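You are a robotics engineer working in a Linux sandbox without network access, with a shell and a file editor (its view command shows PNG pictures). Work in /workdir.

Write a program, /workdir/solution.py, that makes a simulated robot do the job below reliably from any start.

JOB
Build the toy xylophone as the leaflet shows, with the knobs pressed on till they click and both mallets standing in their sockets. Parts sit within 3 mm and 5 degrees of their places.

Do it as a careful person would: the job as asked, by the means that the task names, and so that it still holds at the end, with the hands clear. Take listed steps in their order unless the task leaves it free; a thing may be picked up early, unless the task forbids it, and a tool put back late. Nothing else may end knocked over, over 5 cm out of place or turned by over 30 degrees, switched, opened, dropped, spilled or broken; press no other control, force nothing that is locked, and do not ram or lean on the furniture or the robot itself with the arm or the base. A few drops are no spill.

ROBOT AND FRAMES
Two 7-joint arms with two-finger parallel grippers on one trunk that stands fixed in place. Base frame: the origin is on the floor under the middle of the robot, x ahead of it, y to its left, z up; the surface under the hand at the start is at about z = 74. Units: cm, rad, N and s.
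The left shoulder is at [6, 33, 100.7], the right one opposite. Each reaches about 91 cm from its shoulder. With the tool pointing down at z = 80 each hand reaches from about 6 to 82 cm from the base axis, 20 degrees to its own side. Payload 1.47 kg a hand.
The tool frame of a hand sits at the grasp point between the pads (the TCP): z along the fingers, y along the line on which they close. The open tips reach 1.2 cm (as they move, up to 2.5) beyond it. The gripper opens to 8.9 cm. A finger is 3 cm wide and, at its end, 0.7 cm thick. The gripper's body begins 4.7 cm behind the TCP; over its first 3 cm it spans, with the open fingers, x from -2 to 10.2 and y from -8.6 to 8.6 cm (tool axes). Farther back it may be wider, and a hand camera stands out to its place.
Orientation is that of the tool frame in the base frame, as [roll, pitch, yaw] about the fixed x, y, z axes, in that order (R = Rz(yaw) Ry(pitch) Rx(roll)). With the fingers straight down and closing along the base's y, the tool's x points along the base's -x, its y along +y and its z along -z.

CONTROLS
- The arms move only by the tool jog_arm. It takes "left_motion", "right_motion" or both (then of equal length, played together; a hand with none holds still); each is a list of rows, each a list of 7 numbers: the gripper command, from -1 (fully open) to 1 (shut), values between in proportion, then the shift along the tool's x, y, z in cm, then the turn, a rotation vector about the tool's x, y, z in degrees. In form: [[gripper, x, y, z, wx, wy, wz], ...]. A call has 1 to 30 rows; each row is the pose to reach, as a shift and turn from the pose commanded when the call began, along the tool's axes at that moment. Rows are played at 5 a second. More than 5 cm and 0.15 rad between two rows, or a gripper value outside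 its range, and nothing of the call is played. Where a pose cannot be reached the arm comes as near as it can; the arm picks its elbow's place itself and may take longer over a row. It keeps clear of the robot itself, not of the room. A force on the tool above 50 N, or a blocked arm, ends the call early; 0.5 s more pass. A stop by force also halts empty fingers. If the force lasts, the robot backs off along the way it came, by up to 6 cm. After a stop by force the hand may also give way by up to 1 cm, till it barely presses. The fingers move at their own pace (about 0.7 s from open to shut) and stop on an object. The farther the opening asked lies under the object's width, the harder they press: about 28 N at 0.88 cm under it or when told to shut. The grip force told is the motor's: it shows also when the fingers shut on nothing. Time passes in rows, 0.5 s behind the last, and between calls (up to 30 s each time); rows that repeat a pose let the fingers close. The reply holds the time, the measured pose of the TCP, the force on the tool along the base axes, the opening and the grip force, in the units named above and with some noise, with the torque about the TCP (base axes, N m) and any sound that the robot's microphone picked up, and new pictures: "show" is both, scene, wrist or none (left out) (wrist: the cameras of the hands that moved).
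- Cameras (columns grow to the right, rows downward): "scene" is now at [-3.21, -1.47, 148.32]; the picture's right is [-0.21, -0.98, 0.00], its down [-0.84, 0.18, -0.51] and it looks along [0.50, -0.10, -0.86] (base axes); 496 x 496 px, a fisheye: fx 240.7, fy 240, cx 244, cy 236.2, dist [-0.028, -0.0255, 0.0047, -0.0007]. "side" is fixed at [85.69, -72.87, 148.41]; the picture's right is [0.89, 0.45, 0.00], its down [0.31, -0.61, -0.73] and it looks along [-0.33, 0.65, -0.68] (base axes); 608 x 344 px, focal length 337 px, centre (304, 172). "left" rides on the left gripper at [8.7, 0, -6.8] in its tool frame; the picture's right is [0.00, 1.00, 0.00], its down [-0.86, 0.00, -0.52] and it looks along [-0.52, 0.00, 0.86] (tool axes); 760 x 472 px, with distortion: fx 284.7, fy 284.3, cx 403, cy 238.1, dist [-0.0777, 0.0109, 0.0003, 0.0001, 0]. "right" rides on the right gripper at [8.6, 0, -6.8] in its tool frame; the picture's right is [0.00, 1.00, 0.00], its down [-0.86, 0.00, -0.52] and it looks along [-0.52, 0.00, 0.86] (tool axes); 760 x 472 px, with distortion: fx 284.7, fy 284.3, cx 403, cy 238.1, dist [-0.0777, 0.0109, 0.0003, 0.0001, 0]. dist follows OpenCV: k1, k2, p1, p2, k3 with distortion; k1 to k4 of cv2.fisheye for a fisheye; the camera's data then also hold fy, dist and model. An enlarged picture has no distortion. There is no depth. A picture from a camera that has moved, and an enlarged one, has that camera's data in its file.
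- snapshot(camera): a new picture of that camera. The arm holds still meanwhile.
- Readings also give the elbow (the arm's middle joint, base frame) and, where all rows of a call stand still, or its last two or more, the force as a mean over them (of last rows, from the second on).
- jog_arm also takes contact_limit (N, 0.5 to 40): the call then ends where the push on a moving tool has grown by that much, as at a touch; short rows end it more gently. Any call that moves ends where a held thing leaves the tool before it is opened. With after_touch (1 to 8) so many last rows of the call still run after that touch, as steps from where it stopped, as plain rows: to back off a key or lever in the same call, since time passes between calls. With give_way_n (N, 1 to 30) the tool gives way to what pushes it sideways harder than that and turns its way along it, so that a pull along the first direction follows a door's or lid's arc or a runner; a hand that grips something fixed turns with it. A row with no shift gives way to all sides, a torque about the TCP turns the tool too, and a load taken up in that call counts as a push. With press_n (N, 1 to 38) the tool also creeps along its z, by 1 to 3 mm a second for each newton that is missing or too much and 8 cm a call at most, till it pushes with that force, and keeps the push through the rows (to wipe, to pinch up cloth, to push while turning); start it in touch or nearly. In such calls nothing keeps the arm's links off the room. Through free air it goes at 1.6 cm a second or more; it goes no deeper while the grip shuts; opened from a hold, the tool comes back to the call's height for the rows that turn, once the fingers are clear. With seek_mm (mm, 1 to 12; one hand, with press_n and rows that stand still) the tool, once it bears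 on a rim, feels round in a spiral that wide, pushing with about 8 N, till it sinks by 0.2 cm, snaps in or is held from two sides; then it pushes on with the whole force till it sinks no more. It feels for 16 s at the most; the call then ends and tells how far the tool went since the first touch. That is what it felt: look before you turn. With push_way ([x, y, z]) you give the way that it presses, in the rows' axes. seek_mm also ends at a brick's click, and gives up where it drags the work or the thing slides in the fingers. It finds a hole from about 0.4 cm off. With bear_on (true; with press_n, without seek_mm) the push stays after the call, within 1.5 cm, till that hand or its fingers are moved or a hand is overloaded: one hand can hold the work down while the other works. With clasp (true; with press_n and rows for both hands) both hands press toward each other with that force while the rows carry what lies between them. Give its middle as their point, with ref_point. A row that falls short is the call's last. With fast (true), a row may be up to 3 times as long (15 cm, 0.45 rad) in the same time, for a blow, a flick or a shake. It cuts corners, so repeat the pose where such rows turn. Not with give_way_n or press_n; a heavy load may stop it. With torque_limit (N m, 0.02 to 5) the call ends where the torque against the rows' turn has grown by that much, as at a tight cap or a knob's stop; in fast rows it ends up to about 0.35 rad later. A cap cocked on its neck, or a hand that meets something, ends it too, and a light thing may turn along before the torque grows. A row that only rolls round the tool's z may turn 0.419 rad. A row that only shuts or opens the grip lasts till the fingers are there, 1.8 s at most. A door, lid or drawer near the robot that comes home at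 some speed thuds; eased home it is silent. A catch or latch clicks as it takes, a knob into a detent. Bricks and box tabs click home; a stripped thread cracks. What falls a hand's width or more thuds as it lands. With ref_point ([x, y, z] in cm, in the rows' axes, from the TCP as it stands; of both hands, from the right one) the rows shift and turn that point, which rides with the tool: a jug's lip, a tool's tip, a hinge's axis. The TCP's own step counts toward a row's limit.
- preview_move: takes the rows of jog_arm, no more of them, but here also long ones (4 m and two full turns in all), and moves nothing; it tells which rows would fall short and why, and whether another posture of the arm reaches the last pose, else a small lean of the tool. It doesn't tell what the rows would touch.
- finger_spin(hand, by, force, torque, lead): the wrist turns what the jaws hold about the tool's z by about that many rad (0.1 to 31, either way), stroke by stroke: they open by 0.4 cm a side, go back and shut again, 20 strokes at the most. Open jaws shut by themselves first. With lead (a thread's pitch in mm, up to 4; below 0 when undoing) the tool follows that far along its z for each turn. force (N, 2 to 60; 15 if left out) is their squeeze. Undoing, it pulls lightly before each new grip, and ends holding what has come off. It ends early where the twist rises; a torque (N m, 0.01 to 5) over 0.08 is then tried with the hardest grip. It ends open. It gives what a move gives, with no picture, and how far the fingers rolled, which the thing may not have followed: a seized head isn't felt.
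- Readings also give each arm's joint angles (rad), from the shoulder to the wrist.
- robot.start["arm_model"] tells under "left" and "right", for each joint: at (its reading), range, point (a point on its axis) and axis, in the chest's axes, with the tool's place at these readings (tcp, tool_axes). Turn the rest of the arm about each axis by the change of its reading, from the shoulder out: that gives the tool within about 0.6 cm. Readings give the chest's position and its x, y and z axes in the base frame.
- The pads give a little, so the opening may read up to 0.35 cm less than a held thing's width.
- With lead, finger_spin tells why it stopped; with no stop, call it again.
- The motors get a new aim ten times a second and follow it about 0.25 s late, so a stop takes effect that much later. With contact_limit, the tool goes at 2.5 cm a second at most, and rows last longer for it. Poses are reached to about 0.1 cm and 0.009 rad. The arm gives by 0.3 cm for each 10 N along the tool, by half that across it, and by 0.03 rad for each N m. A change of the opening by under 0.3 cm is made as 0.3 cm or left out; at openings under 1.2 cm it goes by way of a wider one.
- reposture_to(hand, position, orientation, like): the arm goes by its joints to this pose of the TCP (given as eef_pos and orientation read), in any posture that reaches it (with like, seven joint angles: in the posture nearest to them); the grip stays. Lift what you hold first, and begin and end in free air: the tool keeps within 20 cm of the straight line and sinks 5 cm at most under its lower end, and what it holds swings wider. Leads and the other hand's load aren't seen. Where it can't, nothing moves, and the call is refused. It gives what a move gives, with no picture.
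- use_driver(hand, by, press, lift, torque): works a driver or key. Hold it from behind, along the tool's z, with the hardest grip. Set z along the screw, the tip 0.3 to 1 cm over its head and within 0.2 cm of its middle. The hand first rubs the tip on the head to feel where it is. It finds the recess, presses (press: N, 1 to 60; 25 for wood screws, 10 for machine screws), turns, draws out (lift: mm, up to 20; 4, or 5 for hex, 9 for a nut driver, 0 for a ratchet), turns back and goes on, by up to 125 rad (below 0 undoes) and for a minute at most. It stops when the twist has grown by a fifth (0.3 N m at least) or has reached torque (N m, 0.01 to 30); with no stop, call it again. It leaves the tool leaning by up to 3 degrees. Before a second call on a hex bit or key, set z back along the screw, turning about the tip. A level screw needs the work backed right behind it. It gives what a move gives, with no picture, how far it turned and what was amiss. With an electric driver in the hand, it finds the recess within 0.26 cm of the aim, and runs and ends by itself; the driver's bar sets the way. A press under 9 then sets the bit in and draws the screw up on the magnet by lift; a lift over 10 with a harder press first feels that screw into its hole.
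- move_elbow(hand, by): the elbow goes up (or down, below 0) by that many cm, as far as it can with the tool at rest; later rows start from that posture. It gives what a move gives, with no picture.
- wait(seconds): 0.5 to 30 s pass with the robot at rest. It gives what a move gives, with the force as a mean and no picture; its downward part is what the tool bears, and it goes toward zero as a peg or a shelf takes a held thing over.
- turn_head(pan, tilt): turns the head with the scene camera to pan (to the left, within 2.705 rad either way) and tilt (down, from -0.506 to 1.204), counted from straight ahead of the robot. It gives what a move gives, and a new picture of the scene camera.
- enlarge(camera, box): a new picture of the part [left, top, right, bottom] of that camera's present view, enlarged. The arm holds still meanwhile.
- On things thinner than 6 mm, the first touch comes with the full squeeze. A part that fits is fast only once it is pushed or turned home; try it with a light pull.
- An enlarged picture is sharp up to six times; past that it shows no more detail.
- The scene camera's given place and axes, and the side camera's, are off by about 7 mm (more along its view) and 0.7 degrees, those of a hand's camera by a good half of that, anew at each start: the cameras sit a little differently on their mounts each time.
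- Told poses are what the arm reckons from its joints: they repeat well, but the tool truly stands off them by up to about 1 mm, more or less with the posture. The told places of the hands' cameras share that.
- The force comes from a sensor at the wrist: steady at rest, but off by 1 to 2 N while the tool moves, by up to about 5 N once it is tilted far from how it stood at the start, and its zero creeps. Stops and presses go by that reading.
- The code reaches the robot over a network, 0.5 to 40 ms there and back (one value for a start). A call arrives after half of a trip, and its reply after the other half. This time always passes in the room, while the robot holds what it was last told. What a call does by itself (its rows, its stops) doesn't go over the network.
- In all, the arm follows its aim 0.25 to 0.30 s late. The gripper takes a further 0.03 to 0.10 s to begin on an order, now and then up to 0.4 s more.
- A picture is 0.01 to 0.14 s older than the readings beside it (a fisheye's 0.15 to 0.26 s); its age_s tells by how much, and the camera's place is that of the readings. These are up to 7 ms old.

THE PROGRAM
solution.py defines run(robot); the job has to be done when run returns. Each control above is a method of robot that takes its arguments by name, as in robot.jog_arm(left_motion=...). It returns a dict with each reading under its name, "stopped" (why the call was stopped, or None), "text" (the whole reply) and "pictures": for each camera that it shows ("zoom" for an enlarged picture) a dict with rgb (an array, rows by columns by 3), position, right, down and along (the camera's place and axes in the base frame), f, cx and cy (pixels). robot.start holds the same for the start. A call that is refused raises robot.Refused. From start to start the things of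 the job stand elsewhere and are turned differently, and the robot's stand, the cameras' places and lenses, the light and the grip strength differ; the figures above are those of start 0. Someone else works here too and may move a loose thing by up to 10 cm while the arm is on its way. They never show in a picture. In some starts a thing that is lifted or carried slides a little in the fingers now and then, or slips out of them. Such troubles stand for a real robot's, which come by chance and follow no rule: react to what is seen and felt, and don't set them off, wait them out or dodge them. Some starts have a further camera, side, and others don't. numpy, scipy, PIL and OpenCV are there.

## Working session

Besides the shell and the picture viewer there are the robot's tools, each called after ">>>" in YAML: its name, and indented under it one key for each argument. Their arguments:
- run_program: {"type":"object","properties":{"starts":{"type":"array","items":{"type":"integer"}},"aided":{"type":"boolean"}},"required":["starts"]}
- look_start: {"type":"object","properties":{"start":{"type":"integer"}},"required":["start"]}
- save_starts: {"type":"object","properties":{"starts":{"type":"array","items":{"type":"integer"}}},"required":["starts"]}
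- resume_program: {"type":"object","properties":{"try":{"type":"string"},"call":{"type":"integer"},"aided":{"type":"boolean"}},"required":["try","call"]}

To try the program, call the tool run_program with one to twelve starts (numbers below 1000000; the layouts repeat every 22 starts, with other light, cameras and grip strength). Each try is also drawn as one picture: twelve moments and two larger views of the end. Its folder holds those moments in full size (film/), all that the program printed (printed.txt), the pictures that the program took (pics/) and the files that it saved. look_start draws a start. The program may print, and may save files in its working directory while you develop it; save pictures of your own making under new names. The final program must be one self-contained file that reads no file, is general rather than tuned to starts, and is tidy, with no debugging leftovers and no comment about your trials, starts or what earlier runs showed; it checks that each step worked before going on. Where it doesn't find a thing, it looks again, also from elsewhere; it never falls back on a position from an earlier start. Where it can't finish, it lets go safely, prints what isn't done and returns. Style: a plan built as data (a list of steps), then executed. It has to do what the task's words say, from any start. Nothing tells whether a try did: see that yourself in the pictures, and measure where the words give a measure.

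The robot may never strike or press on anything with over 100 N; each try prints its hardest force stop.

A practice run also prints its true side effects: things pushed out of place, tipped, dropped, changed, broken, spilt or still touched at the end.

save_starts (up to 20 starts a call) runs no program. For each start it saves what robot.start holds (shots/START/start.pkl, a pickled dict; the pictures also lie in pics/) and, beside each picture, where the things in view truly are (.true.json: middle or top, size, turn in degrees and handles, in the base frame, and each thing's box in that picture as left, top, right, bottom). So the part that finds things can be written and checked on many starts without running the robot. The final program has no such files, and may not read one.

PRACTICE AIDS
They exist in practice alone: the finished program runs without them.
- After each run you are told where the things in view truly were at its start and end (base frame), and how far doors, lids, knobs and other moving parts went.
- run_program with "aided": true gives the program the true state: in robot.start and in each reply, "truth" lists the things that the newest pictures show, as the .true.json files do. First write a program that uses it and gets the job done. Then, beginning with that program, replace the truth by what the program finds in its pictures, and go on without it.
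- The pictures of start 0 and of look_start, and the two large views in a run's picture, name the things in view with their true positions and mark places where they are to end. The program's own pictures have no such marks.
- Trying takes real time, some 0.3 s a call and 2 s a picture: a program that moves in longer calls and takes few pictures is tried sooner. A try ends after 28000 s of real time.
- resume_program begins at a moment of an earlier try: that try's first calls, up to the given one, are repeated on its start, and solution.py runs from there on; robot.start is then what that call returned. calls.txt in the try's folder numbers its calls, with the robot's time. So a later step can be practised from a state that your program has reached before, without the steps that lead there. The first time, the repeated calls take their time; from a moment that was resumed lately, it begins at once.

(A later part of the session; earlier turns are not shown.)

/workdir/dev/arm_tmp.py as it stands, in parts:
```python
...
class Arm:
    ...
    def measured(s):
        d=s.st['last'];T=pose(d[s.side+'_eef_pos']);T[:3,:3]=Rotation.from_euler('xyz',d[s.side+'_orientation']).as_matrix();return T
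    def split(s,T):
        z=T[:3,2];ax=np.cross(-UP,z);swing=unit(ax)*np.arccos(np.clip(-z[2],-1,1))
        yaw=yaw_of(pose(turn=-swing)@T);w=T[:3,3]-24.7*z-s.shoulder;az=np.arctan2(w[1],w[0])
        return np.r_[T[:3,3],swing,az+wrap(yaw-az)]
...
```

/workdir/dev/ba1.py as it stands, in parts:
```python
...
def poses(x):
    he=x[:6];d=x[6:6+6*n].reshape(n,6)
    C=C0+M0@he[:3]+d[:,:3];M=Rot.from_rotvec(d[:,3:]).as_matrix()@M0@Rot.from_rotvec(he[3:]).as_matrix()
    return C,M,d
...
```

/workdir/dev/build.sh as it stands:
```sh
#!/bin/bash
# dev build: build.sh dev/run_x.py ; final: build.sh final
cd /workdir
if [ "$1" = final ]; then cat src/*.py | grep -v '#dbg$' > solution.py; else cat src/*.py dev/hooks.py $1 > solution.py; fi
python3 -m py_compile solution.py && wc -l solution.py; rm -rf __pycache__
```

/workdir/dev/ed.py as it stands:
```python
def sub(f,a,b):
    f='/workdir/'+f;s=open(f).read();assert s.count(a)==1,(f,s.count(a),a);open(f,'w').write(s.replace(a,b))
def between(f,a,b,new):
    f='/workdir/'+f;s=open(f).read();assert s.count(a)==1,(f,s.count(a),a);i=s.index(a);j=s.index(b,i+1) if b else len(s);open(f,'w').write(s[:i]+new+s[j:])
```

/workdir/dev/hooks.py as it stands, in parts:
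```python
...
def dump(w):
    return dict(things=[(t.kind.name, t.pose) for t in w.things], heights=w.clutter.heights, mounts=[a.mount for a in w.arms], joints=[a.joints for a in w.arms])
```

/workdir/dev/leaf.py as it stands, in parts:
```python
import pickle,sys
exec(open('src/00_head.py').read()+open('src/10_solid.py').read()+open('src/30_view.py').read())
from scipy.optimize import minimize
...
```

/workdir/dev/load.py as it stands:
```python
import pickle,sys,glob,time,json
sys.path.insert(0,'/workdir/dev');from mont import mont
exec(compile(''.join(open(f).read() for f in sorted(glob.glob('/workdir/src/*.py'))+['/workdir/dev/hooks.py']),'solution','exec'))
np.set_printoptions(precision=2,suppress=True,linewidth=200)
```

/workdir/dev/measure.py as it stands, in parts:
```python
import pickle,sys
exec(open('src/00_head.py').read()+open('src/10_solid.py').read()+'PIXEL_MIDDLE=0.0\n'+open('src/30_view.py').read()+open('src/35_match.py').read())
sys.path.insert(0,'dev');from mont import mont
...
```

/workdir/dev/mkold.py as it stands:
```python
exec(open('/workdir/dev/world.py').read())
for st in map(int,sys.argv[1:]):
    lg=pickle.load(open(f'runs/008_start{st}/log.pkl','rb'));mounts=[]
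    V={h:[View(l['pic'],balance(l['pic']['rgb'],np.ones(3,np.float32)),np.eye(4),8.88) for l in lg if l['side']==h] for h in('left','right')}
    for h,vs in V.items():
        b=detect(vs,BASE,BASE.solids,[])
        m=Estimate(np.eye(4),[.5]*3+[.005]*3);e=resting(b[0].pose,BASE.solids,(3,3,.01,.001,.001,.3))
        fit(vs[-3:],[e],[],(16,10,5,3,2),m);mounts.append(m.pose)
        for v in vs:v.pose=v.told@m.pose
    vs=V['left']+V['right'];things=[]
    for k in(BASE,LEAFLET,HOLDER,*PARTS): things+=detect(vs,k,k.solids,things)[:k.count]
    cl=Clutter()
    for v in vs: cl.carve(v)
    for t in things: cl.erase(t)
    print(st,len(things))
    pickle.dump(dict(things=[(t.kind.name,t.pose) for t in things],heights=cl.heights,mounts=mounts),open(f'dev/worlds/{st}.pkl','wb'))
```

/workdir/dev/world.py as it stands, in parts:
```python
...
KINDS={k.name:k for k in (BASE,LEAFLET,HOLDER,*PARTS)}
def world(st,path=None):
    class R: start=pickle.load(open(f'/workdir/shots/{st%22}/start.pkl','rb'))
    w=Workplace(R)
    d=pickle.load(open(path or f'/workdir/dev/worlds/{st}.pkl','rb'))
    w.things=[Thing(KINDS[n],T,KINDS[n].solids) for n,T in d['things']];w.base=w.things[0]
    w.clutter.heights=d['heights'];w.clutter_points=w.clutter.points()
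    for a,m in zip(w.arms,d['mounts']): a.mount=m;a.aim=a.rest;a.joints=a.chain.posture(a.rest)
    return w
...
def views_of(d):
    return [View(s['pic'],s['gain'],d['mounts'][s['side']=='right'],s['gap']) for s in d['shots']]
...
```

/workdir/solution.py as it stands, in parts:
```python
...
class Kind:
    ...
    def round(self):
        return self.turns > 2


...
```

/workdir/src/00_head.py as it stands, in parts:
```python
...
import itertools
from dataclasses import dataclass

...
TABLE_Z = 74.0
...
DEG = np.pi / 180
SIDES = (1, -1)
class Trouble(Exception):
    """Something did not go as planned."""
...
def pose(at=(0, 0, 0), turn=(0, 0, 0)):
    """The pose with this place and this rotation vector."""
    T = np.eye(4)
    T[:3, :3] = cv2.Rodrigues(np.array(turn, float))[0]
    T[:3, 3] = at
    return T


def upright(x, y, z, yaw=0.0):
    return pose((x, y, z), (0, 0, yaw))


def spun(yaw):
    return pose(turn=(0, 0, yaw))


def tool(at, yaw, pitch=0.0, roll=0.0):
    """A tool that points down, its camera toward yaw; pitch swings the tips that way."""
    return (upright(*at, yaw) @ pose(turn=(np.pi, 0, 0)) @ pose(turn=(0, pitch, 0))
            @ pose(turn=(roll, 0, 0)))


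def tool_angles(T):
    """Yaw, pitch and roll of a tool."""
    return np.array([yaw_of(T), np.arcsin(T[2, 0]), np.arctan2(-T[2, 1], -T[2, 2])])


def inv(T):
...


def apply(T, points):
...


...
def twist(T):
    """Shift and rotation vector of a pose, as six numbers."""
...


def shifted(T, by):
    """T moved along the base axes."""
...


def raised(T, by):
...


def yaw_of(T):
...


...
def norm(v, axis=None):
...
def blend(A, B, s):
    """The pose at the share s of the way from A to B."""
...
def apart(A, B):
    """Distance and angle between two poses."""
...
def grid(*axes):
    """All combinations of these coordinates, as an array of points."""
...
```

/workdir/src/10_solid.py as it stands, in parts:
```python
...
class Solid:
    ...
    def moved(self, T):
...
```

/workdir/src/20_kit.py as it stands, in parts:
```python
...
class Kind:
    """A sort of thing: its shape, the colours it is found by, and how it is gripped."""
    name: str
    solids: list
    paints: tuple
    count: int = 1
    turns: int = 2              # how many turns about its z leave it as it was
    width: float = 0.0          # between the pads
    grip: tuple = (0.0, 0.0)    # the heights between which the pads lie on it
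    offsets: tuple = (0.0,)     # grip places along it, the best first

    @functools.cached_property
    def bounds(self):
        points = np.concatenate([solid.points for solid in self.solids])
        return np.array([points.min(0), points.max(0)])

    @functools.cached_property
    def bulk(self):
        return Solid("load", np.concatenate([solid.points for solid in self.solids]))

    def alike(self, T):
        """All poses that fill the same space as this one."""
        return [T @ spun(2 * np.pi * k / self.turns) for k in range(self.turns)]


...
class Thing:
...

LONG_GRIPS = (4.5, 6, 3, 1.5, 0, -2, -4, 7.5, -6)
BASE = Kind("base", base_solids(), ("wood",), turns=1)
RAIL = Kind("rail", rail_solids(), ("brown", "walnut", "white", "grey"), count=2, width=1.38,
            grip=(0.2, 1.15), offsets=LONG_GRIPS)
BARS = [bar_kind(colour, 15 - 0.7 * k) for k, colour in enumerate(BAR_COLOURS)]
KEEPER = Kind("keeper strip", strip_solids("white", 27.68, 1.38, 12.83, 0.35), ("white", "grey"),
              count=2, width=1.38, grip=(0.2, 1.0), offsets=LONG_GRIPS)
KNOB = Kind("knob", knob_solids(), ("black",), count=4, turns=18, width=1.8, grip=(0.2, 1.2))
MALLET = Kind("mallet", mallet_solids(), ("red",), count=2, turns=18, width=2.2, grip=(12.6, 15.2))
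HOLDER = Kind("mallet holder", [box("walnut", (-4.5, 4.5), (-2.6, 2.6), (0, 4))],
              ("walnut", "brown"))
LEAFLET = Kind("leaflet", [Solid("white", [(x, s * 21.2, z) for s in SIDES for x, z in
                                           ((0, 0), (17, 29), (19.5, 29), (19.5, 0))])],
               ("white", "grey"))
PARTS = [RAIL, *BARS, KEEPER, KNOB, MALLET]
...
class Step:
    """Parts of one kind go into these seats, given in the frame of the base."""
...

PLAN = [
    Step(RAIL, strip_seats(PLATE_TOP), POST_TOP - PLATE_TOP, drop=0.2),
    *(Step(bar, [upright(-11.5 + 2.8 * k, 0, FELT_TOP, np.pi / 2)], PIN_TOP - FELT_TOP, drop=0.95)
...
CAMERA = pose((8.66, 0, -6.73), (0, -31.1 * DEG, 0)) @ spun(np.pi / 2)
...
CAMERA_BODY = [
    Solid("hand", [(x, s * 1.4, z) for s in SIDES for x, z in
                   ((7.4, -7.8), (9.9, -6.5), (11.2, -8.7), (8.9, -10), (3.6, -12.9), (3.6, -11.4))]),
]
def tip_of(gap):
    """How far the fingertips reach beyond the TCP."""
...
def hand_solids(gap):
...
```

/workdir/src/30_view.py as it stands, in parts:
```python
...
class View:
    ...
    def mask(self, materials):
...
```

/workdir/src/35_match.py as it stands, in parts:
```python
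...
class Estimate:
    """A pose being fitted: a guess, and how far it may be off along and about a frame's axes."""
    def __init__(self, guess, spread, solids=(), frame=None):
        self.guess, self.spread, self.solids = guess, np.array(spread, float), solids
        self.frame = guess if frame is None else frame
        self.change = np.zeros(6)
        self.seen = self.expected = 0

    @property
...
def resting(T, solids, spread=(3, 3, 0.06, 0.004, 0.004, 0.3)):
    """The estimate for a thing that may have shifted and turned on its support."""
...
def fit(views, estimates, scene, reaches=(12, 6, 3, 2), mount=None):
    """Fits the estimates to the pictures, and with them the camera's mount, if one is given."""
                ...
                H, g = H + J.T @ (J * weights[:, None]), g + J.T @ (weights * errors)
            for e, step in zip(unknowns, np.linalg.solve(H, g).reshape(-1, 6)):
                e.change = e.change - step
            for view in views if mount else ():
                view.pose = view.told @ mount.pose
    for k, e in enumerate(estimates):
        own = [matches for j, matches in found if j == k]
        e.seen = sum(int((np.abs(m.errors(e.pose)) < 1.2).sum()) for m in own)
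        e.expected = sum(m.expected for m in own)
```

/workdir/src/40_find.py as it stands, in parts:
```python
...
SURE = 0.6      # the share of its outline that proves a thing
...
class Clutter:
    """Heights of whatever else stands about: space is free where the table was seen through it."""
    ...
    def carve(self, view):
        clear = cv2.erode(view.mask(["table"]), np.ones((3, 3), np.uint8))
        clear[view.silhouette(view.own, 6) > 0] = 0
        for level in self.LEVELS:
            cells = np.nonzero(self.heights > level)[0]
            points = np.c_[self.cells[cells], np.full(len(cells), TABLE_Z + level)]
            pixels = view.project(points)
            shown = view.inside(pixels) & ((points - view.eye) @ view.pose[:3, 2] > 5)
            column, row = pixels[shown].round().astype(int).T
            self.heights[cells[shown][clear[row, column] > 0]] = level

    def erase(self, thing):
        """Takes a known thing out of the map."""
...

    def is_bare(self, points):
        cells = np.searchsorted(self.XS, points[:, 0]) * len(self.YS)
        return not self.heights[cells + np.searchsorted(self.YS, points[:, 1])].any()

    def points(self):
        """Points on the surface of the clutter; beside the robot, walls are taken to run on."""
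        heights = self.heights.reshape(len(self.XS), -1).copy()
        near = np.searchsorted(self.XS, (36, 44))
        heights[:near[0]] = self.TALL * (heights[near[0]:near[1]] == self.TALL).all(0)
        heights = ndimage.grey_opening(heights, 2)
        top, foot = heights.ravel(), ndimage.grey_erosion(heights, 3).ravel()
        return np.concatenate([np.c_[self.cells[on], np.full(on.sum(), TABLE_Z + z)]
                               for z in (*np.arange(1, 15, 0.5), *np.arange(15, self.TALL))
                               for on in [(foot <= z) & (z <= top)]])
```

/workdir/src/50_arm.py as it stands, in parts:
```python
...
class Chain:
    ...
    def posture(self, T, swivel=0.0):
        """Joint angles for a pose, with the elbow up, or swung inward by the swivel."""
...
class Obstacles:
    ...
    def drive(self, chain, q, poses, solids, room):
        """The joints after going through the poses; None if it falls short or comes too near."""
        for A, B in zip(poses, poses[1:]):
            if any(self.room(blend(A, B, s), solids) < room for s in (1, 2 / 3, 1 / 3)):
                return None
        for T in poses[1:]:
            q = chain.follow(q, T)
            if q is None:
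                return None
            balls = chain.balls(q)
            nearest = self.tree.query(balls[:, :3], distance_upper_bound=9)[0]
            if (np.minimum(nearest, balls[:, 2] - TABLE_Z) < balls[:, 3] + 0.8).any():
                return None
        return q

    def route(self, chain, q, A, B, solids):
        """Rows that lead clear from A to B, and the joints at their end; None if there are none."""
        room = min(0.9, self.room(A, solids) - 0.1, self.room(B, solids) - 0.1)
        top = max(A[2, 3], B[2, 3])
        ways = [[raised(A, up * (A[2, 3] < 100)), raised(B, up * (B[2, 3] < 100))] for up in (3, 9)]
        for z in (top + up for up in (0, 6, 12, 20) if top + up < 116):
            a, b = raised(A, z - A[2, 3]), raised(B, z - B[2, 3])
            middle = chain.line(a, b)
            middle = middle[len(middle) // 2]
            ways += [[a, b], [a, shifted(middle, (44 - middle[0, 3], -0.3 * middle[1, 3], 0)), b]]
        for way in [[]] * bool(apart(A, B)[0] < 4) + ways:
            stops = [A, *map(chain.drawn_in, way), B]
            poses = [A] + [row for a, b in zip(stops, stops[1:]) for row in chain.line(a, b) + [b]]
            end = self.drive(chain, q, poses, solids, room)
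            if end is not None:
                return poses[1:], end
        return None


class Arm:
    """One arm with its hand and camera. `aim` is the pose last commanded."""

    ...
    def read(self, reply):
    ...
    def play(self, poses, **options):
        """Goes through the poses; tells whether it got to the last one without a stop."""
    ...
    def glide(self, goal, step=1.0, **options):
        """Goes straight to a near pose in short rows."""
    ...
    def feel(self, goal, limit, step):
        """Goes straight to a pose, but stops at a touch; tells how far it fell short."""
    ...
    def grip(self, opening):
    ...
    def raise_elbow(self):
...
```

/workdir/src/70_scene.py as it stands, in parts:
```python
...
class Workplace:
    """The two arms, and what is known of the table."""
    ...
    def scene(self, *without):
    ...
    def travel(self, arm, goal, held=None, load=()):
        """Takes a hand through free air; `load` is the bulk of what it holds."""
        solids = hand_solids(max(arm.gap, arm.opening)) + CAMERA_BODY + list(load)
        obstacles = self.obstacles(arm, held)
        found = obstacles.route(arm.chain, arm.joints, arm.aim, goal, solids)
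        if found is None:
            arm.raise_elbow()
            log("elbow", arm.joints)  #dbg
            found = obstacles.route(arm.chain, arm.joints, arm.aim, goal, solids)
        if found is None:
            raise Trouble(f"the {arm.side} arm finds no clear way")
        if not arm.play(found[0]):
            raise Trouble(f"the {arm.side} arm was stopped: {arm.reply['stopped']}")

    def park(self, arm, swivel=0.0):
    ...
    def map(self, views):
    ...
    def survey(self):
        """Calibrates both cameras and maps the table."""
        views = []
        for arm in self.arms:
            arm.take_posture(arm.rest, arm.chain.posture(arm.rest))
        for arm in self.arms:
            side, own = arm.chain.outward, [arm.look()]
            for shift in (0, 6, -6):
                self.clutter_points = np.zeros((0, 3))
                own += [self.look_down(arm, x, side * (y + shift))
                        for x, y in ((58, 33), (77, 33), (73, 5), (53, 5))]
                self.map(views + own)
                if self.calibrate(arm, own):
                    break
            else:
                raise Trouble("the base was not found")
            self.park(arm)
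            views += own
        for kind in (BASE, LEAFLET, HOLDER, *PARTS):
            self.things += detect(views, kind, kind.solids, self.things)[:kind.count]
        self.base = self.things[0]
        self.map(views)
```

View /workdir/dev/a.png

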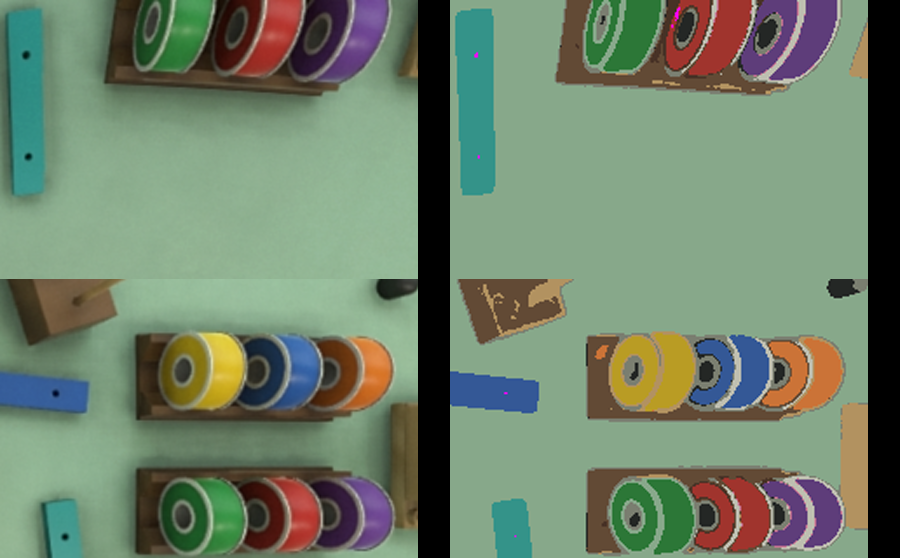

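```bash
cd /workdir && python3 - <<'E'
exec(open('dev/ed.py').read())
sub('src/40_find.py','''        clear = cv2.erode(view.mask(["table"]), np.ones((3, 3), np.uint8))
''','''        clear = cv2.erode(view.mask(["table"]), np.ones((7, 7), np.uint8))
        clear = cv2.dilate(clear, np.ones((5, 5), np.uint8))
''')
sub('src/40_find.py','''        heights = ndimage.grey_opening(heights, 2)
''','''        heights = np.minimum(ndimage.grey_opening(heights, 2),
                             np.maximum(ndimage.grey_opening(heights, 9), 14))
''')
between('src/40_find.py','    def is_bare','    def points','')
sub('src/20_kit.py','''PLAN = [
''','''LAY_DOWN = Step(None, [], 0.0, drop=0.1)
PLAN = [
''')
E
cat > src/75_plan.py <<'E'
# ---------------------------------------------------------------- choosing a way to carry a part

HOVER = 6.0                 # the height from which the hand looks at a part before it takes it
SIGHT = 3.0                 # the height over its posts at which a part is first lined up
SWIVELS = (0.0, 0.35, 0.7, -0.35)
SLACKS = (1.4, 0.8)         # how much wider than a part the fingers open to take it
RELEASE_SLACK = 0.7
LEAST_ROOM = 0.15
EASY = 9.0                  # a move that costs more is better made by way of a bare spot


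class Hold:
    """How the hand takes a part: poses of the tool in the frame of the part.

    A skewed hand turns the part as it shuts, from the pose `before` to the pose `after`."""

    def __init__(self, kind, cost, offset, pitch, roll=0.0, skew=0.0):
        tip, half = tip_of(kind.width), kind.width / 2
        T = pose(turn=(roll, 0, 0)) @ tool((0, 0, 0), 0, pitch)
        pad = apply(T, grid(np.linspace(-1.5, 1.5, 16), [0], np.linspace(tip - 4.2, tip, 22)))
        lowest = kind.grip[0] if not roll else 0.1 + (half + 0.68) * abs(np.sin(roll))
        lift = lowest - pad[:, 2].min()
        patch = pad[pad[:, 2] + lift < kind.grip[1]]
        T = shifted(T, (*-patch.mean(0)[:2], lift))
        self.before, self.after = (upright(offset, 0, 0, yaw) @ T for yaw in (skew, 0))
        self.span = kind.width / np.cos(skew) + (np.ptp(patch[:, 0]) + 0.4) * abs(np.tan(skew))
        self.cost = cost


def square_holds(kind):
    """Holds that are true enough to put a part into its seat."""
    return [Hold(kind, 0.25 * rank + 0.6 * (pitch / 15) ** 2, offset, pitch * DEG)
            for rank, offset in enumerate(kind.offsets) for pitch in (0, 10, 20, 30, 40)]


def rough_holds(kind):
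    """Holds that will do to fetch a part from a far or cramped place."""
    long, holds = kind.turns == 2, []
    rolls = (0, 10, -10, 18, -18)[:5 if kind.width < 2 else 3] if long else (0,)
    for pitch, roll, skew in itertools.product(
            range(-20, 61, 10), rolls, (0, 12, -12, 24, -24, 36, -36, 48, -48) if long else (0,)):
        reach = long * (kind.bounds[1, 0] - 1.1 - kind.width / 2 * abs(np.tan(skew * DEG)))
        cost = (pitch / 35) ** 2 + abs(roll) / 4 + (abs(skew) / 10) ** 1.3
        holds += [Hold(kind, cost + abs(offset) / 4, offset, pitch * DEG, roll * DEG, skew * DEG)
                  for offset in np.linspace(-reach, reach, 2 * int(reach / 1.5) + 1)]
    return holds


@dataclass
class Move:
    """A way to carry a thing from the pose `start` to the pose `goal`."""
    cost: float
    arm: Arm
    hold: Hold
    thing: Thing
    start: np.ndarray
    opening: float
    goal: np.ndarray = None
    step: Step = None
    swivel: float = 0.0

    @property
    def pick(self):
        return self.start @ self.hold.before

    @property
    def place(self):
        return raised(self.goal @ self.hold.after, self.step.drop)


def hand_cost(arm, obstacles, T, opening):
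    """How awkward and how cramped a pose of the hand is; infinite where it is impossible."""
    strain = max(arm.chain.strain(T), arm.chain.strain(raised(T, HOVER)))
    if strain == np.inf:
        return strain
    room = obstacles.room(T, hand_solids(opening) + CAMERA_BODY)
    return strain + 1.2 / room if room > LEAST_ROOM else np.inf


def akin(A, B):
    distance, angle = apart(A, B)
    return distance < 2.5 and angle < 9 * DEG


class Planner:
    """Finds moves that the arms can make without touching anything, as things stand now."""

    def __init__(self, workplace):
        self.arms = workplace.arms
        self.obstacles = functools.lru_cache(maxsize=None)(workplace.obstacles)

    def picks(self, arm, hold, things):
        """The ways to take one of the things with this hold."""
        for thing in things:
            for T in thing.kind.alike(thing.pose):
                cost, opening = min(
                    (hand_cost(arm, self.obstacles(arm), T @ hold.before, hold.span + slack) - slack,
                     hold.span + slack) for slack in SLACKS)
                if cost < np.inf:
                    yield Move(hold.cost + cost, arm, hold, thing, T, opening)

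    def places(self, arm, hold, kind, goals, step):
        """The poses in which a part, so held, can be let go at one of the goals, with costs."""
        costs = [(hand_cost(arm, self.obstacles(arm), raised(T @ hold.after, step.drop),
                            kind.width + RELEASE_SLACK), T)
                 for goal in goals for T in kind.alike(goal)]
        return sorted((place for place in costs if place[0] < np.inf), key=lambda place: place[0])

    def moves(self, things, holds, goals, step):
        """Moves whose two ends are possible, the easiest first."""
        groups = [list(self.picks(arm, hold, things)) for arm in self.arms for hold in holds]
        groups = sorted(filter(None, groups), key=lambda picks: min(pick.cost for pick in picks))
        moves = [replace(pick, goal=goal, step=step,
                         cost=pick.cost + cost + 0.01 * norm(goal[:3, 3] - pick.thing.place))
                 for picks in groups[:40]
                 for cost, goal in self.places(picks[0].arm, picks[0].hold, things[0].kind,
                                               goals, step)[:40]
                 for pick in picks]
        return sorted(moves, key=lambda move: move.cost)

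    def rehearse(self, move):
        """Goes through a move in thought, and sets its swivel; tells the pose at which it fails."""
        arm, kind, pick, place = move.arm, move.thing.kind, move.pick, move.place
        hover, above = raised(pick, HOVER), raised(place, move.step.lead + SIGHT - move.step.drop)
        wide = hand_solids(move.opening) + CAMERA_BODY
        narrow = hand_solids(kind.width + RELEASE_SLACK) + CAMERA_BODY
        load = [kind.bulk.moved(inv(move.hold.after))]
        before, after = self.obstacles(arm), self.obstacles(arm, move.thing)
        if move.hold.span > kind.width and after.room(raised(pick, 0.3), load) < 0.3:
            return pick
        blame = pick
        for move.swivel in SWIVELS:
            q = before.reach(arm.chain, arm.chain.posture(arm.rest, move.swivel), arm.rest, hover,
                             wide)
            q = before.drive(arm.chain, q, [hover, pick, hover], wide, LEAST_ROOM)
            blame = blame if q is None else place
            q = after.reach(arm.chain, q, hover, above, narrow + load)
            q = after.drive(arm.chain, q, [above, place, above], narrow, LEAST_ROOM)
            if after.reach(arm.chain, q, above, arm.rest, narrow) is not None:
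                return None
        return blame

    def best(self, things, holds, goals, step):
        """The easiest move that takes one of the things to one of the goals, or None."""
        failed = []
        for move in self.moves(things, holds, goals, step)[:3000]:
            if not any(arm is move.arm and (akin(T, move.pick) or akin(T, move.place))
                       for arm, T in failed):
                failed.append((move.arm, self.rehearse(move)))
                if failed[-1][1] is None:
                    return move
                if len(failed) > 40:
                    break
        return None

    def spots(self, kind, seats, step):
        """Bare places on the table from which a part is easily brought to one of its seats."""
        ways = [(hold.cost + cost, arm, hold) for arm in self.arms for hold in square_holds(kind)
                for cost, _ in self.places(arm, hold, kind, seats, step)[:1]]
        if not ways:
            return []
        _, arm, hold = min(ways, key=lambda way: way[0])
        obstacles, half = self.obstacles(arm), kind.bounds[1, 0]
        axis = grid(np.linspace(-half, half, 15), [0], [1])
        yaws = np.arange(6 if kind.turns == 2 else 1) * np.pi / 6
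        spots = [upright(x, y, TABLE_Z, yaw)
                 for x, y, yaw in grid(np.arange(30, 72, 5), np.arange(-42, 43, 6), yaws)]
        return [T for T in spots if apply(T, axis)[:, 0].min() > 25
                and obstacles.tree.query(apply(T, axis))[0].min() > kind.width / 2 + 2.5
                and min(hand_cost(arm, obstacles, U @ hold.before, kind.width + SLACKS[0])
                        for U in kind.alike(T)[::max(kind.turns // 6, 1)]) < 1.8]

    def choose(self, things, seats, step):
        """The next move: a part to its seat, or else to a spot from which that is easier."""
        kind = step.kind
        direct = self.best(things, square_holds(kind), seats, step)
        fresh = [thing for thing in things if not (direct and thing.fetched)]
        if fresh and kind is not MALLET and (direct is None or direct.cost > EASY):
            return self.best(fresh, rough_holds(kind), self.spots(kind, seats, step),
                             LAY_DOWN) or direct
        return direct


E
python3 - <<'E'
exec(open('dev/ed.py').read())
sub('src/00_head.py','import dataclass','import dataclass, replace')
sub('src/20_kit.py','''    solids: list

    @property
    def place''','''    solids: list
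    fetched: bool = False       # it has been laid down at a handier spot

    @property
    def place''')
sub('src/50_arm.py','''        for A, B in zip(poses, poses[1:]):
            if any(self.room(blend(A, B, s), solids) < room for s in (1, 2 / 3, 1 / 3)):
                return None
''','''        if q is None or any(self.room(blend(A, B, s), solids) < room
                            for A, B in zip(poses, poses[1:]) for s in (1, 2 / 3, 1 / 3)):
            return None
''')
sub('src/50_arm.py','''                return poses[1:], end
        return None
''','''                return poses[1:], end
        return None, None

    def reach(self, chain, q, A, B, solids):
        return None if q is None else self.route(chain, q, A, B, solids)[1]
''')
sub('src/50_arm.py','''"""Rows that lead clear from A to B, and the joints at their end; None if there are none."""''','''"""Rows that lead clear from A to B, and the joints at their end, or None for both."""''')
between('src/70_scene.py','        found = obstacles.route(arm.chain, arm.joints, arm.aim, goal, solids)\n        if found is None:\n            arm.raise','            raise Trouble(f"the {arm.side} arm was stopped','''        rows, _ = obstacles.route(arm.chain, arm.joints, arm.aim, goal, solids)
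        if rows is None:
            arm.raise_elbow()
            log("elbow", arm.joints)  #dbg
            rows, _ = obstacles.route(arm.chain, arm.joints, arm.aim, goal, solids)
        if rows is None:
            raise Trouble(f"the {arm.side} arm finds no clear way")
        if not arm.play(rows):
''')
E
cat > dev/mkworlds.py <<'E'
exec(open('/workdir/dev/world.py').read())
for f in sys.argv[1:]:
    st=int(f.split('start')[1].split('/')[0])%22
    d=pickle.load(open(f,'rb'));d=d.get('survey',d)|dict(shots=d['shots'][:16]);cl=Clutter()
    for v in views_of(d): cl.carve(v)
    for n,T in d['things']: cl.erase(Thing(KINDS[n],T,[]))
    d['heights']=cl.heights;d.pop('shots');pickle.dump(d,open(f'/workdir/dev/worlds/{st}.pkl','wb'))
E
cat > dev/tplan.py <<'E'
exec(open('/workdir/dev/world.py').read())
log=lambda *a:None
def describe(m):
    h=m.hold;y,p,r=tool_angles(h.after)/DEG;sk=yaw_of(h.before@inv(h.after))/DEG
    return f'{m.thing.kind.name[:4]} {m.arm.side[0]} c{m.cost:.0f} p{p:.0f} o{h.after[0,3]:.0f}'+(f' r{r:.0f}' if abs(r)>1 else '')+(f' k{sk:.0f}' if abs(sk)>1 else '')+(f' s{m.swivel}' if m.swivel else '')+(f' >{m.goal[0,3]:.0f},{m.goal[1,3]:.0f}' if m.step is LAY_DOWN else '')
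for st in map(int,sys.argv[1:]):
    w=world(st);out=[];t0=time.time();w.base.solids=list(w.base.solids)
    for step in PLAN:
        seats=list(step.seats);n=0
        while seats:
            things=[t for t in w.things if t.kind is step.kind];t1=time.time();n+=1
            m=Planner(w).choose(things,[w.base.pose@s for s in seats],step) if n<10 else None;t1=time.time()-t1
            if m is None: out.append(f'**{step.kind.name[:4]} NONE {t1:.0f}s');th=max(things,key=lambda t:t.place[0]);k=0
            else:
                th=m.thing;k=int(np.argmin([norm((w.base.pose@s)[:3,3]-m.goal[:3,3]) for s in seats]))
                if m.cost>7 or m.step is LAY_DOWN or t1>5: out.append(describe(m)+(f' {t1:.0f}s' if t1>5 else ''))
                if m.step is LAY_DOWN: th.pose=m.goal;th.fetched=True;continue
            w.things.remove(th);s=seats.pop(k);w.base.solids+=[x.moved(s) for x in step.kind.solids]
    print(st,f'{time.time()-t0:.0f}s',' | '.join(out),flush=True)
E
(python3 dev/mkold.py 0 2 3 4 5 6 7 >/dev/null & python3 dev/mkold.py 8 9 10 > /dev/null; python3 dev/mkworlds.py runs/011_start*/log.pkl; wait)
(python3 dev/tplan.py 0 1 2 3 4 5 6 7 8 > /tmp/a.txt 2>&1 & python3 dev/tplan.py 9 10 11 12 13 15 16 18 20 > /tmp/b.txt 2>&1; wait; cat /tmp/a.txt /tmp/b.txt)
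```

```text
0 11s yell l c8 p39 o-1 r-13 k-12 >65,12 5s
1 14s pink r c8 p20 o-0 | keep l c5 p30 o1 k12 >40,6 8s
2 16s pink r c5 p30 o-2 >35,-6 10s
3 5s gree l c9 p30 o-4
4 8s blue r c8 p10 o2 | knob l c6 p60 o-1 s0.35 >35,-12
5 10s oran r c7 p20 o-4 | pink r c1 p-10 o0 >35,-30 5s
6 31s rail r c5 p40 o-1 k-12 >40,-6 6s | oran r c3 p0 o6 >35,-30 6s | purp l c3 p50 o-1 s0.35 >55,30 13s | pink r c7 p20 o-0
7 12s purp l c5 p0 o0 r10 >30,12 7s
8 9s knob l c4 p50 o-1 s-0.35 >50,12
9 21s teal r c8 p20 o-3 r-11 k-12 >40,-24 6s | keep r c13 p60 o-1 k36 s0.7 >65,24 10s
10 7s gree l c7 p20 o-2 | teal r c7 p10 o-0 | blue r c15 p20 o0 r-11 k-36 >45,-24
11 6s gree l c7 p10 o-4
12 8s red  l c5 p40 o-7 >60,12
13 5s 
15 19s rail l c6 p30 o-2 >50,36 6s | pink r c5 p40 o3 >35,6 6s | knob l c7 p30 o-0 s-0.35
16 15s teal r c9 p40 o-5 k12 >40,0 | pink r c12 p29 o3 r12 k24 >35,-18 | knob l c7 p30 o-0
18 12s blue r c6 p40 o-1 k-12 >35,0 6s | knob l c9 p40 o-1 s0.35
20 15s yell l c7 p20 o-0 s0.7 | purp l c8 p50 o-5 k12 >65,12 7s
```

```bash
cd /workdir && ls runs/011_start1/pics | head -8; head -12 runs/011_start1/calls.txt | cut -c1-200; python3 - <<'E'
exec(open('dev/ed.py').read())
between('src/75_plan.py','def square_holds','def rough_holds','''def square_holds(kind):
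    """Holds that are true enough to seat a part, and in which the camera sees an end of it."""
    holds = [Hold(kind, 0.25 * rank + 0.6 * (pitch / 15) ** 2, offset, pitch * DEG)
             for rank, offset in enumerate(kind.offsets) for pitch in (0, 10, 20, 30, 40)]
    ends = [(s * (kind.bounds[1, 0] - 0.4), 0, kind.bounds[1, 2]) for s in SIDES]
    return [hold for hold in holds if kind.turns > 2 or any(
        -0.8 < down / along < 0.6 for _, down, along in apply(inv(hold.after @ CAMERA), ends))]


''')
sub('src/20_kit.py','LONG_GRIPS = (4.5, 6, 3, 1.5, 0, -2, -4, 7.5, -6)','LONG_GRIPS = (4.5, 6, 3, 1.5, 0, 7.5, -2, -4, -6.5, 9)')
sub('src/70_scene.py','''        self.base = self.things[0]
''','''        self.base = self.things[0]
        self.base.solids = list(BASE.solids)
''')
sub('src/35_match.py','''        e.expected = sum(m.expected for m in own)
''','''        e.expected = sum(m.expected for m in own)
        e.doubt = np.sqrt(np.diag(np.linalg.inv(H)))[6 * k:6 * k + 6]
        fitted(views, e)  #dbg
''')
sub('src/35_match.py','''        self.seen = self.expected = 0
''','''        self.doubt, self.seen, self.expected = self.spread, 0, 0
''')
E
cat > src/80_skill.py <<'E'
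# ---------------------------------------------------------------- handling a part

WIDE_SEARCH = (24, 12, 6, 3, 2)
TOUCH = 3.0                 # N
CLEAR = 0.7                 # the height over its posts at which a part is lined up at last


def misfit(kind, A, B):
    """How far, on the level, the ends of a part lie apart in two poses."""
    ends = [(x, 0, 0) for x in kind.bounds[:, 0] * (kind.turns == 2)]
    return norm((apply(A, ends) - apply(B, ends))[:, :2], 1).max()


class Errand:
    """One move being made. `held` is the pose of the part in the frame of the tool."""

    def __init__(self, workplace, move):
        self.workplace, self.move = workplace, move
        self.arm, self.thing, self.kind = move.arm, move.thing, move.thing.kind
        self.seat = inv(workplace.base.pose) @ move.goal
        self.held = None

    def take(self):
        """Looks at the part from close by, grips it and lifts it."""
        workplace, move, arm, thing = self.workplace, self.move, self.arm, self.thing
        workplace.park(arm, move.swivel)
        arm.grip(move.opening)
        workplace.travel(arm, raised(move.pick, HOVER))
        lean = 0.02 if self.kind is MALLET else 0.003
        part = resting(move.start, thing.solids, (1.5, 1.5, 0.05, lean, lean, 0.1))
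        fit([arm.look()], [part], workplace.scene(thing), WIDE_SEARCH)
        log(" at pick", part.share, part.change * SHOW, part.doubt[:2])  #dbg
        if part.share < SURE:
            raise Trouble(f"the {self.kind.name} is not where it was")
        move.start = thing.pose = raised(part.pose, move.start[2, 3] - part.pose[2, 3])
        arm.glide(raised(move.pick, HOVER - 1))
        if arm.feel(move.pick, TOUCH + 1, 0.5) > 0.25:
            raise Trouble(f"the fingers met something beside the {self.kind.name}")
        arm.grip(0.0)
        self.held = inv(move.hold.after)
        log(" gap", arm.gap, arm.force)  #dbg
        self.check_grip()
        arm.glide(raised(move.pick, HOVER), 1.5)
        self.inspect()

    def check_grip(self):
        if not self.kind.width - 0.5 < self.arm.gap < self.move.hold.span + 0.3:
            raise Trouble(f"the fingers do not hold the {self.kind.name}")

    def inspect(self, *others):
        """Sees how the part lies in the fingers, and where other things are; gives its pose."""
        view = self.arm.look()
        self.check_grip()
        pads = view.tool @ pose((0, 0, tip_of(self.kind.width) - 0.5))
        tilts = {KNOB: (0.01, 0.03, 0.01), MALLET: (0.05, 0.05, 0.01)}
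        part = Estimate(view.tool @ self.held, (0.8, 0.15, 0.2, *tilts.get(self.kind, (0.02, 0.05, 0.02))),
                        self.thing.solids, pads)
        fit([view], [part, *others],
            self.workplace.scene(self.thing, *[self.workplace.base] * len(others)), WIDE_SEARCH)
        log(" held", part.share, part.change * SHOW, part.doubt[[0, 2]], *[x for o in others for x in ("base", o.share, o.change * SHOW)])  #dbg
        self.held = inv(view.tool) @ part.pose
        return part.pose

    def bring(self, T):
        """Carries the part to a pose."""
        self.workplace.travel(self.arm, T @ inv(self.held), self.thing,
                              [self.kind.bulk.moved(self.held)])

    def line_up(self):
        """Holds the part just over its posts; gives the pose of the tool that seats it."""
        arm, base = self.arm, self.workplace.base
        for look in range(4):
            seen = resting(base.pose, base.solids, (1, 1, 0.1, 0.003, 0.003, 0.05))
            part = self.inspect(seen)
            if seen.share < SURE:
                raise Trouble("the base is not where it was")
            base.pose = upright(*seen.pose[:2, 3], TABLE_Z, yaw_of(seen.pose))
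            seat = seen.pose @ self.seat
            if self.kind.turns > 2:
                seat = seat @ spun(yaw_of(inv(seat) @ part))
            home = seat @ inv(part) @ arm.aim
            error = misfit(self.kind, part, seat)
            log("   misfit", error, "height", part[2, 3] - seat[2, 3])  #dbg
            arm.glide(raised(home, self.move.step.lead + CLEAR))
            if look and error < 0.12:
                break
        return home

    def lower(self, home):
        """Lets the part down over its posts; tells whether it went onto them."""
        arm, step = self.arm, self.move.step
        goal = raised(home, step.drop)
        f0 = arm.force  #dbg
        short = arm.feel(goal, TOUCH, 0.2)
        log(" lower", short, arm.force - f0)  #dbg
        if short + step.drop > step.lead - 0.45:
            return False
        if short > 0.1:
            short = arm.feel(goal, 10, 0.2)
            log(" lower", short, arm.force - f0)  #dbg
        return short < 0.3

    def press(self, home):
        arm = self.arm
        f0 = arm.force  #dbg
        for limit in (3, 8, 8, 8, 8):
            short = arm.feel(raised(home, -1.5), limit, 0.1)
            log(" press", limit, arm.measured[2, 3] - home[2, 3], arm.force - f0, arm.gap)  #dbg
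        return True

    def let_go(self, rise):
        self.arm.grip(self.kind.width + RELEASE_SLACK)
        self.held = None
        self.arm.glide(raised(self.arm.aim, rise), 1.5)

    def put_in(self):
        """Puts the part into its seat, and sees that it sits there."""
        arm, base, step = self.arm, self.workplace.base, self.move.step
        self.bring(raised(base.pose @ self.seat, step.lead + SIGHT))
        for _ in range(3):
            home = self.line_up()
            if (self.press if step.click else self.lower)(home):
                break
            arm.glide(raised(home, step.lead + CLEAR), 0.5)
        else:
            raise Trouble(f"the {self.kind.name} does not go into its seat")
        self.let_go(step.lead + SIGHT - step.drop)
        seen = resting(base.pose, base.solids, (1, 1, 0.1, 0.003, 0.003, 0.05))
        part = resting(base.pose @ self.seat, self.thing.solids, (0.5, 0.5, 0.5, 0.05, 0.05, 0.05))
        fit([arm.look()], [part, seen], self.workplace.scene(self.thing, base))
        log(" seated", part.share, twist(inv(seen.pose @ self.seat) @ part.pose) * SHOW, "base", seen.share, seen.change * SHOW)  #dbg
        self.workplace.things.remove(self.thing)
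        base.solids += [solid.moved(self.seat) for solid in self.thing.solids]

    def lay_down(self):
        """Lays the part on the table at the goal of the move."""
        arm = self.arm
        self.workplace.travel(arm, raised(self.move.place, SIGHT), self.thing,
                              [self.kind.bulk.moved(self.held)])
        log(" lay", arm.feel(self.move.place, TOUCH, 0.4))  #dbg
        self.let_go(SIGHT)
        self.thing.pose, self.thing.fetched = self.move.goal, True


E
cat > dev/hooks.py <<'E'


import pickle, time
np.set_printoptions(precision=2, suppress=True, linewidth=200)
SHOTS, NOW, CALLS, MARKS = [], [0.0], [0], {}
SHOW = np.array([1, 1, 1, 57.3, 57.3, 57.3])
LOGF = open("log.txt", "w") if "OFFLINE" not in globals() else None
def log(*a):
    print(f"[{NOW[0]:.0f}|c{CALLS[0]}|s{len(SHOTS)-1}]", *[round(float(x), 2) if isinstance(x, (float, np.floating)) else x for x in a], flush=True, file=LOGF)
def note(arm, reply):
    NOW[0] = reply["time_s"]; CALLS[0] += NOW[0] > 0
    odd = [l for l in reply["text"].split("\n") if l and not l.startswith(("left_", "right_", "time_s", "chest", "head")) and "picture" not in l and "joints allow" not in l]
    extra = {k: reply[k] for k in reply if not k.startswith(("left_", "right_")) and "joints allow" not in k and k not in ("stopped", "text", "time_s", "chest position", "chest axes", "head pan, tilt", "pictures", "arm_model", "truth")}
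    if (reply["stopped"] or odd or extra) and reply["time_s"] > 0: log("  !", arm.side, (reply["stopped"] or "")[:160], [o[:150] for o in odd if not reply["stopped"] or reply["stopped"] not in o], extra or "", arm.force)
def keep(arm, picture):
    SHOTS.append(dict(side=arm.side, pic={k: v for k, v in picture.items() if k != "rgb"}, gap=arm.gap, gain=arm.gain, mount=arm.mount, q=arm.joints, aim=arm.aim, call=CALLS[0], fits=[]))
def fitted(views, e):
    if len(views) == 1 and SHOTS and np.allclose(views[0].eye, (views[0].told @ SHOTS[-1]["mount"])[:3, 3]) and np.allclose(views[0].told[:3, 3], SHOTS[-1]["pic"]["position"]):
        name = next((k.name for k in (BASE, LEAFLET, HOLDER, *PARTS) if k.solids[0] is e.solids[0]), None)
        SHOTS[-1]["fits"].append(dict(name=name, n=len(e.solids), guess=e.guess, pose=e.pose, share=e.share, frame=e.frame, spread=e.spread))
def dump(w):
    return dict(things=[(t.kind.name, t.pose) for t in w.things], heights=w.clutter.heights.copy(), mounts=[a.mount for a in w.arms], joints=[a.joints for a in w.arms])
def describe(m):
    h=m.hold;y,p,r=tool_angles(h.after)/DEG;sk=yaw_of(h.before@inv(h.after))/DEG
    return f'{m.thing.kind.name} {m.arm.side[0]} c{m.cost:.0f} p{p:.0f} o{h.after[0,3]:.0f}'+(f' r{r:.0f}' if abs(r)>1 else '')+(f' k{sk:.0f}' if abs(sk)>1 else '')+(f' s{m.swivel}' if m.swivel else '')+f' {m.start[0,3]:.0f},{m.start[1,3]:.0f}'+(' LAY' if m.step is LAY_DOWN else '')+f' >{m.goal[0,3]:.0f},{m.goal[1,3]:.0f}'
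E
sed -i "s/^exec(compile/OFFLINE=1\nexec(compile/" dev/load.py
cat > dev/run_a.py <<'E'
def run(robot):
    w = Workplace(robot); out = {}
    try:
        w.survey(); out["survey"] = dump(w)
        for step in PLAN:
            seats = list(step.seats)
            while seats:
                move = Planner(w).choose([t for t in w.things if t.kind is step.kind], [w.base.pose @ s for s in seats], step)
                log("MOVE", describe(move))
                e = Errand(w, move); e.take()
                if move.step is LAY_DOWN: e.lay_down()
                else:
                    e.put_in(); seats = [s for s in seats if norm(s[:3, 3] - e.seat[:3, 3]) > 1]
                w.park(move.arm, move.swivel)
    except Exception as t:
        import traceback; log(traceback.format_exc()); print(repr(t))
    finally:
        pickle.dump(dict(shots=SHOTS, **out), open("log.pkl", "wb"))
E
dev/build.sh dev/run_a.py; python3 - <<'E'
exec(open('/workdir/dev/world.py').read())
for k in (RAIL,KEEPER,BARS[0]): print(k.name,[(round(h.after[0,3],1),round(tool_angles(h.after)[1]/DEG)) for h in square_holds(k)])
E
git add -A >/dev/null; git commit -qm planner
```

```text
000_left.json
000_left.png
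000_right.json
000_right.png
000_scene.json
000_scene.png
000_side.json
000_side.png
1 3.7 s reposture_to
2 7.3 s reposture_to
3 8.3 s jog_arm
4 11.4 s jog_arm
5 12.4 s jog_arm
6 15.0 s jog_arm
7 15.9 s jog_arm
8 19.1 s jog_arm
9 20.1 s jog_arm
10 22.8 s jog_arm
11 23.8 s jog_arm
12 29.6 s jog_arm
1477 solution.py
rail [(np.float64(4.5), 0), (np.float64(4.3), 10), (np.float64(4.3), 20), (np.float64(4.2), 30), (np.float64(3.9), 40), (np.float64(6.0), 0), (np.float64(5.8), 10), (np.float64(5.8), 20), (np.float64(5.7), 30), (np.float64(5.4), 40), (np.float64(2.8), 20), (np.float64(2.7), 30), (np.float64(2.4), 40), (np.float64(0.9), 40), (np.float64(-0.6), 40), (np.float64(7.5), 0), (np.float64(7.3), 10), (np.float64(7.3), 20), (np.float64(7.2), 30), (np.float64(6.9), 40), (np.float64(9.0), 0), (np.float64(8.8), 10), (np.float64(8.8), 20), (np.float64(8.7), 30), (np.float64(8.4), 40)]
keeper strip [(np.float64(4.5), 0), (np.float64(4.4), 10), (np.float64(4.4), 20), (np.float64(4.3), 30), (np.float64(4.0), 40), (np.float64(6.0), 0), (np.float64(5.9), 10), (np.float64(5.9), 20), (np.float64(5.8), 30), (np.float64(5.5), 40), (np.float64(2.9), 20), (np.float64(2.8), 30), (np.float64(2.5), 40), (np.float64(1.3), 30), (np.float64(1.0), 40), (np.float64(-0.5), 40), (np.float64(7.5), 0), (np.float64(7.4), 10), (np.float64(7.4), 20), (np.float64(7.3), 30), (np.float64(7.0), 40), (np.float64(-2.5), 40), (np.float64(-6.5), 0), (np.float64(9.0), 0), (np.float64(8.9), 10), (np.float64(8.9), 20), (np.float64(8.8), 30), (np.float64(8.5), 40)]
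red bar [(np.float64(-0.0), 0), (np.float64(-0.2), 10), (np.float64(-0.1), 20), (np.float64(-0.2), 30), (np.float64(-0.5), 40), (np.float64(-2.0), 0), (np.float64(-2.2), 10), (np.float64(-2.1), 20), (np.float64(-2.2), 30), (np.float64(-2.5), 40), (np.float64(2.0), 0), (np.float64(1.8), 10), (np.float64(1.9), 20), (np.float64(1.8), 30), (np.float64(1.5), 40), (np.float64(-4.0), 0), (np.float64(-4.2), 10), (np.float64(-4.1), 20), (np.float64(-4.2), 30), (np.float64(-4.5), 40), (np.float64(4.0), 0), (np.float64(3.8), 10), (np.float64(3.9), 20), (np.float64(3.8), 30), (np.float64(3.5), 40)]bash: git: command not found
bash: git: command not found
```

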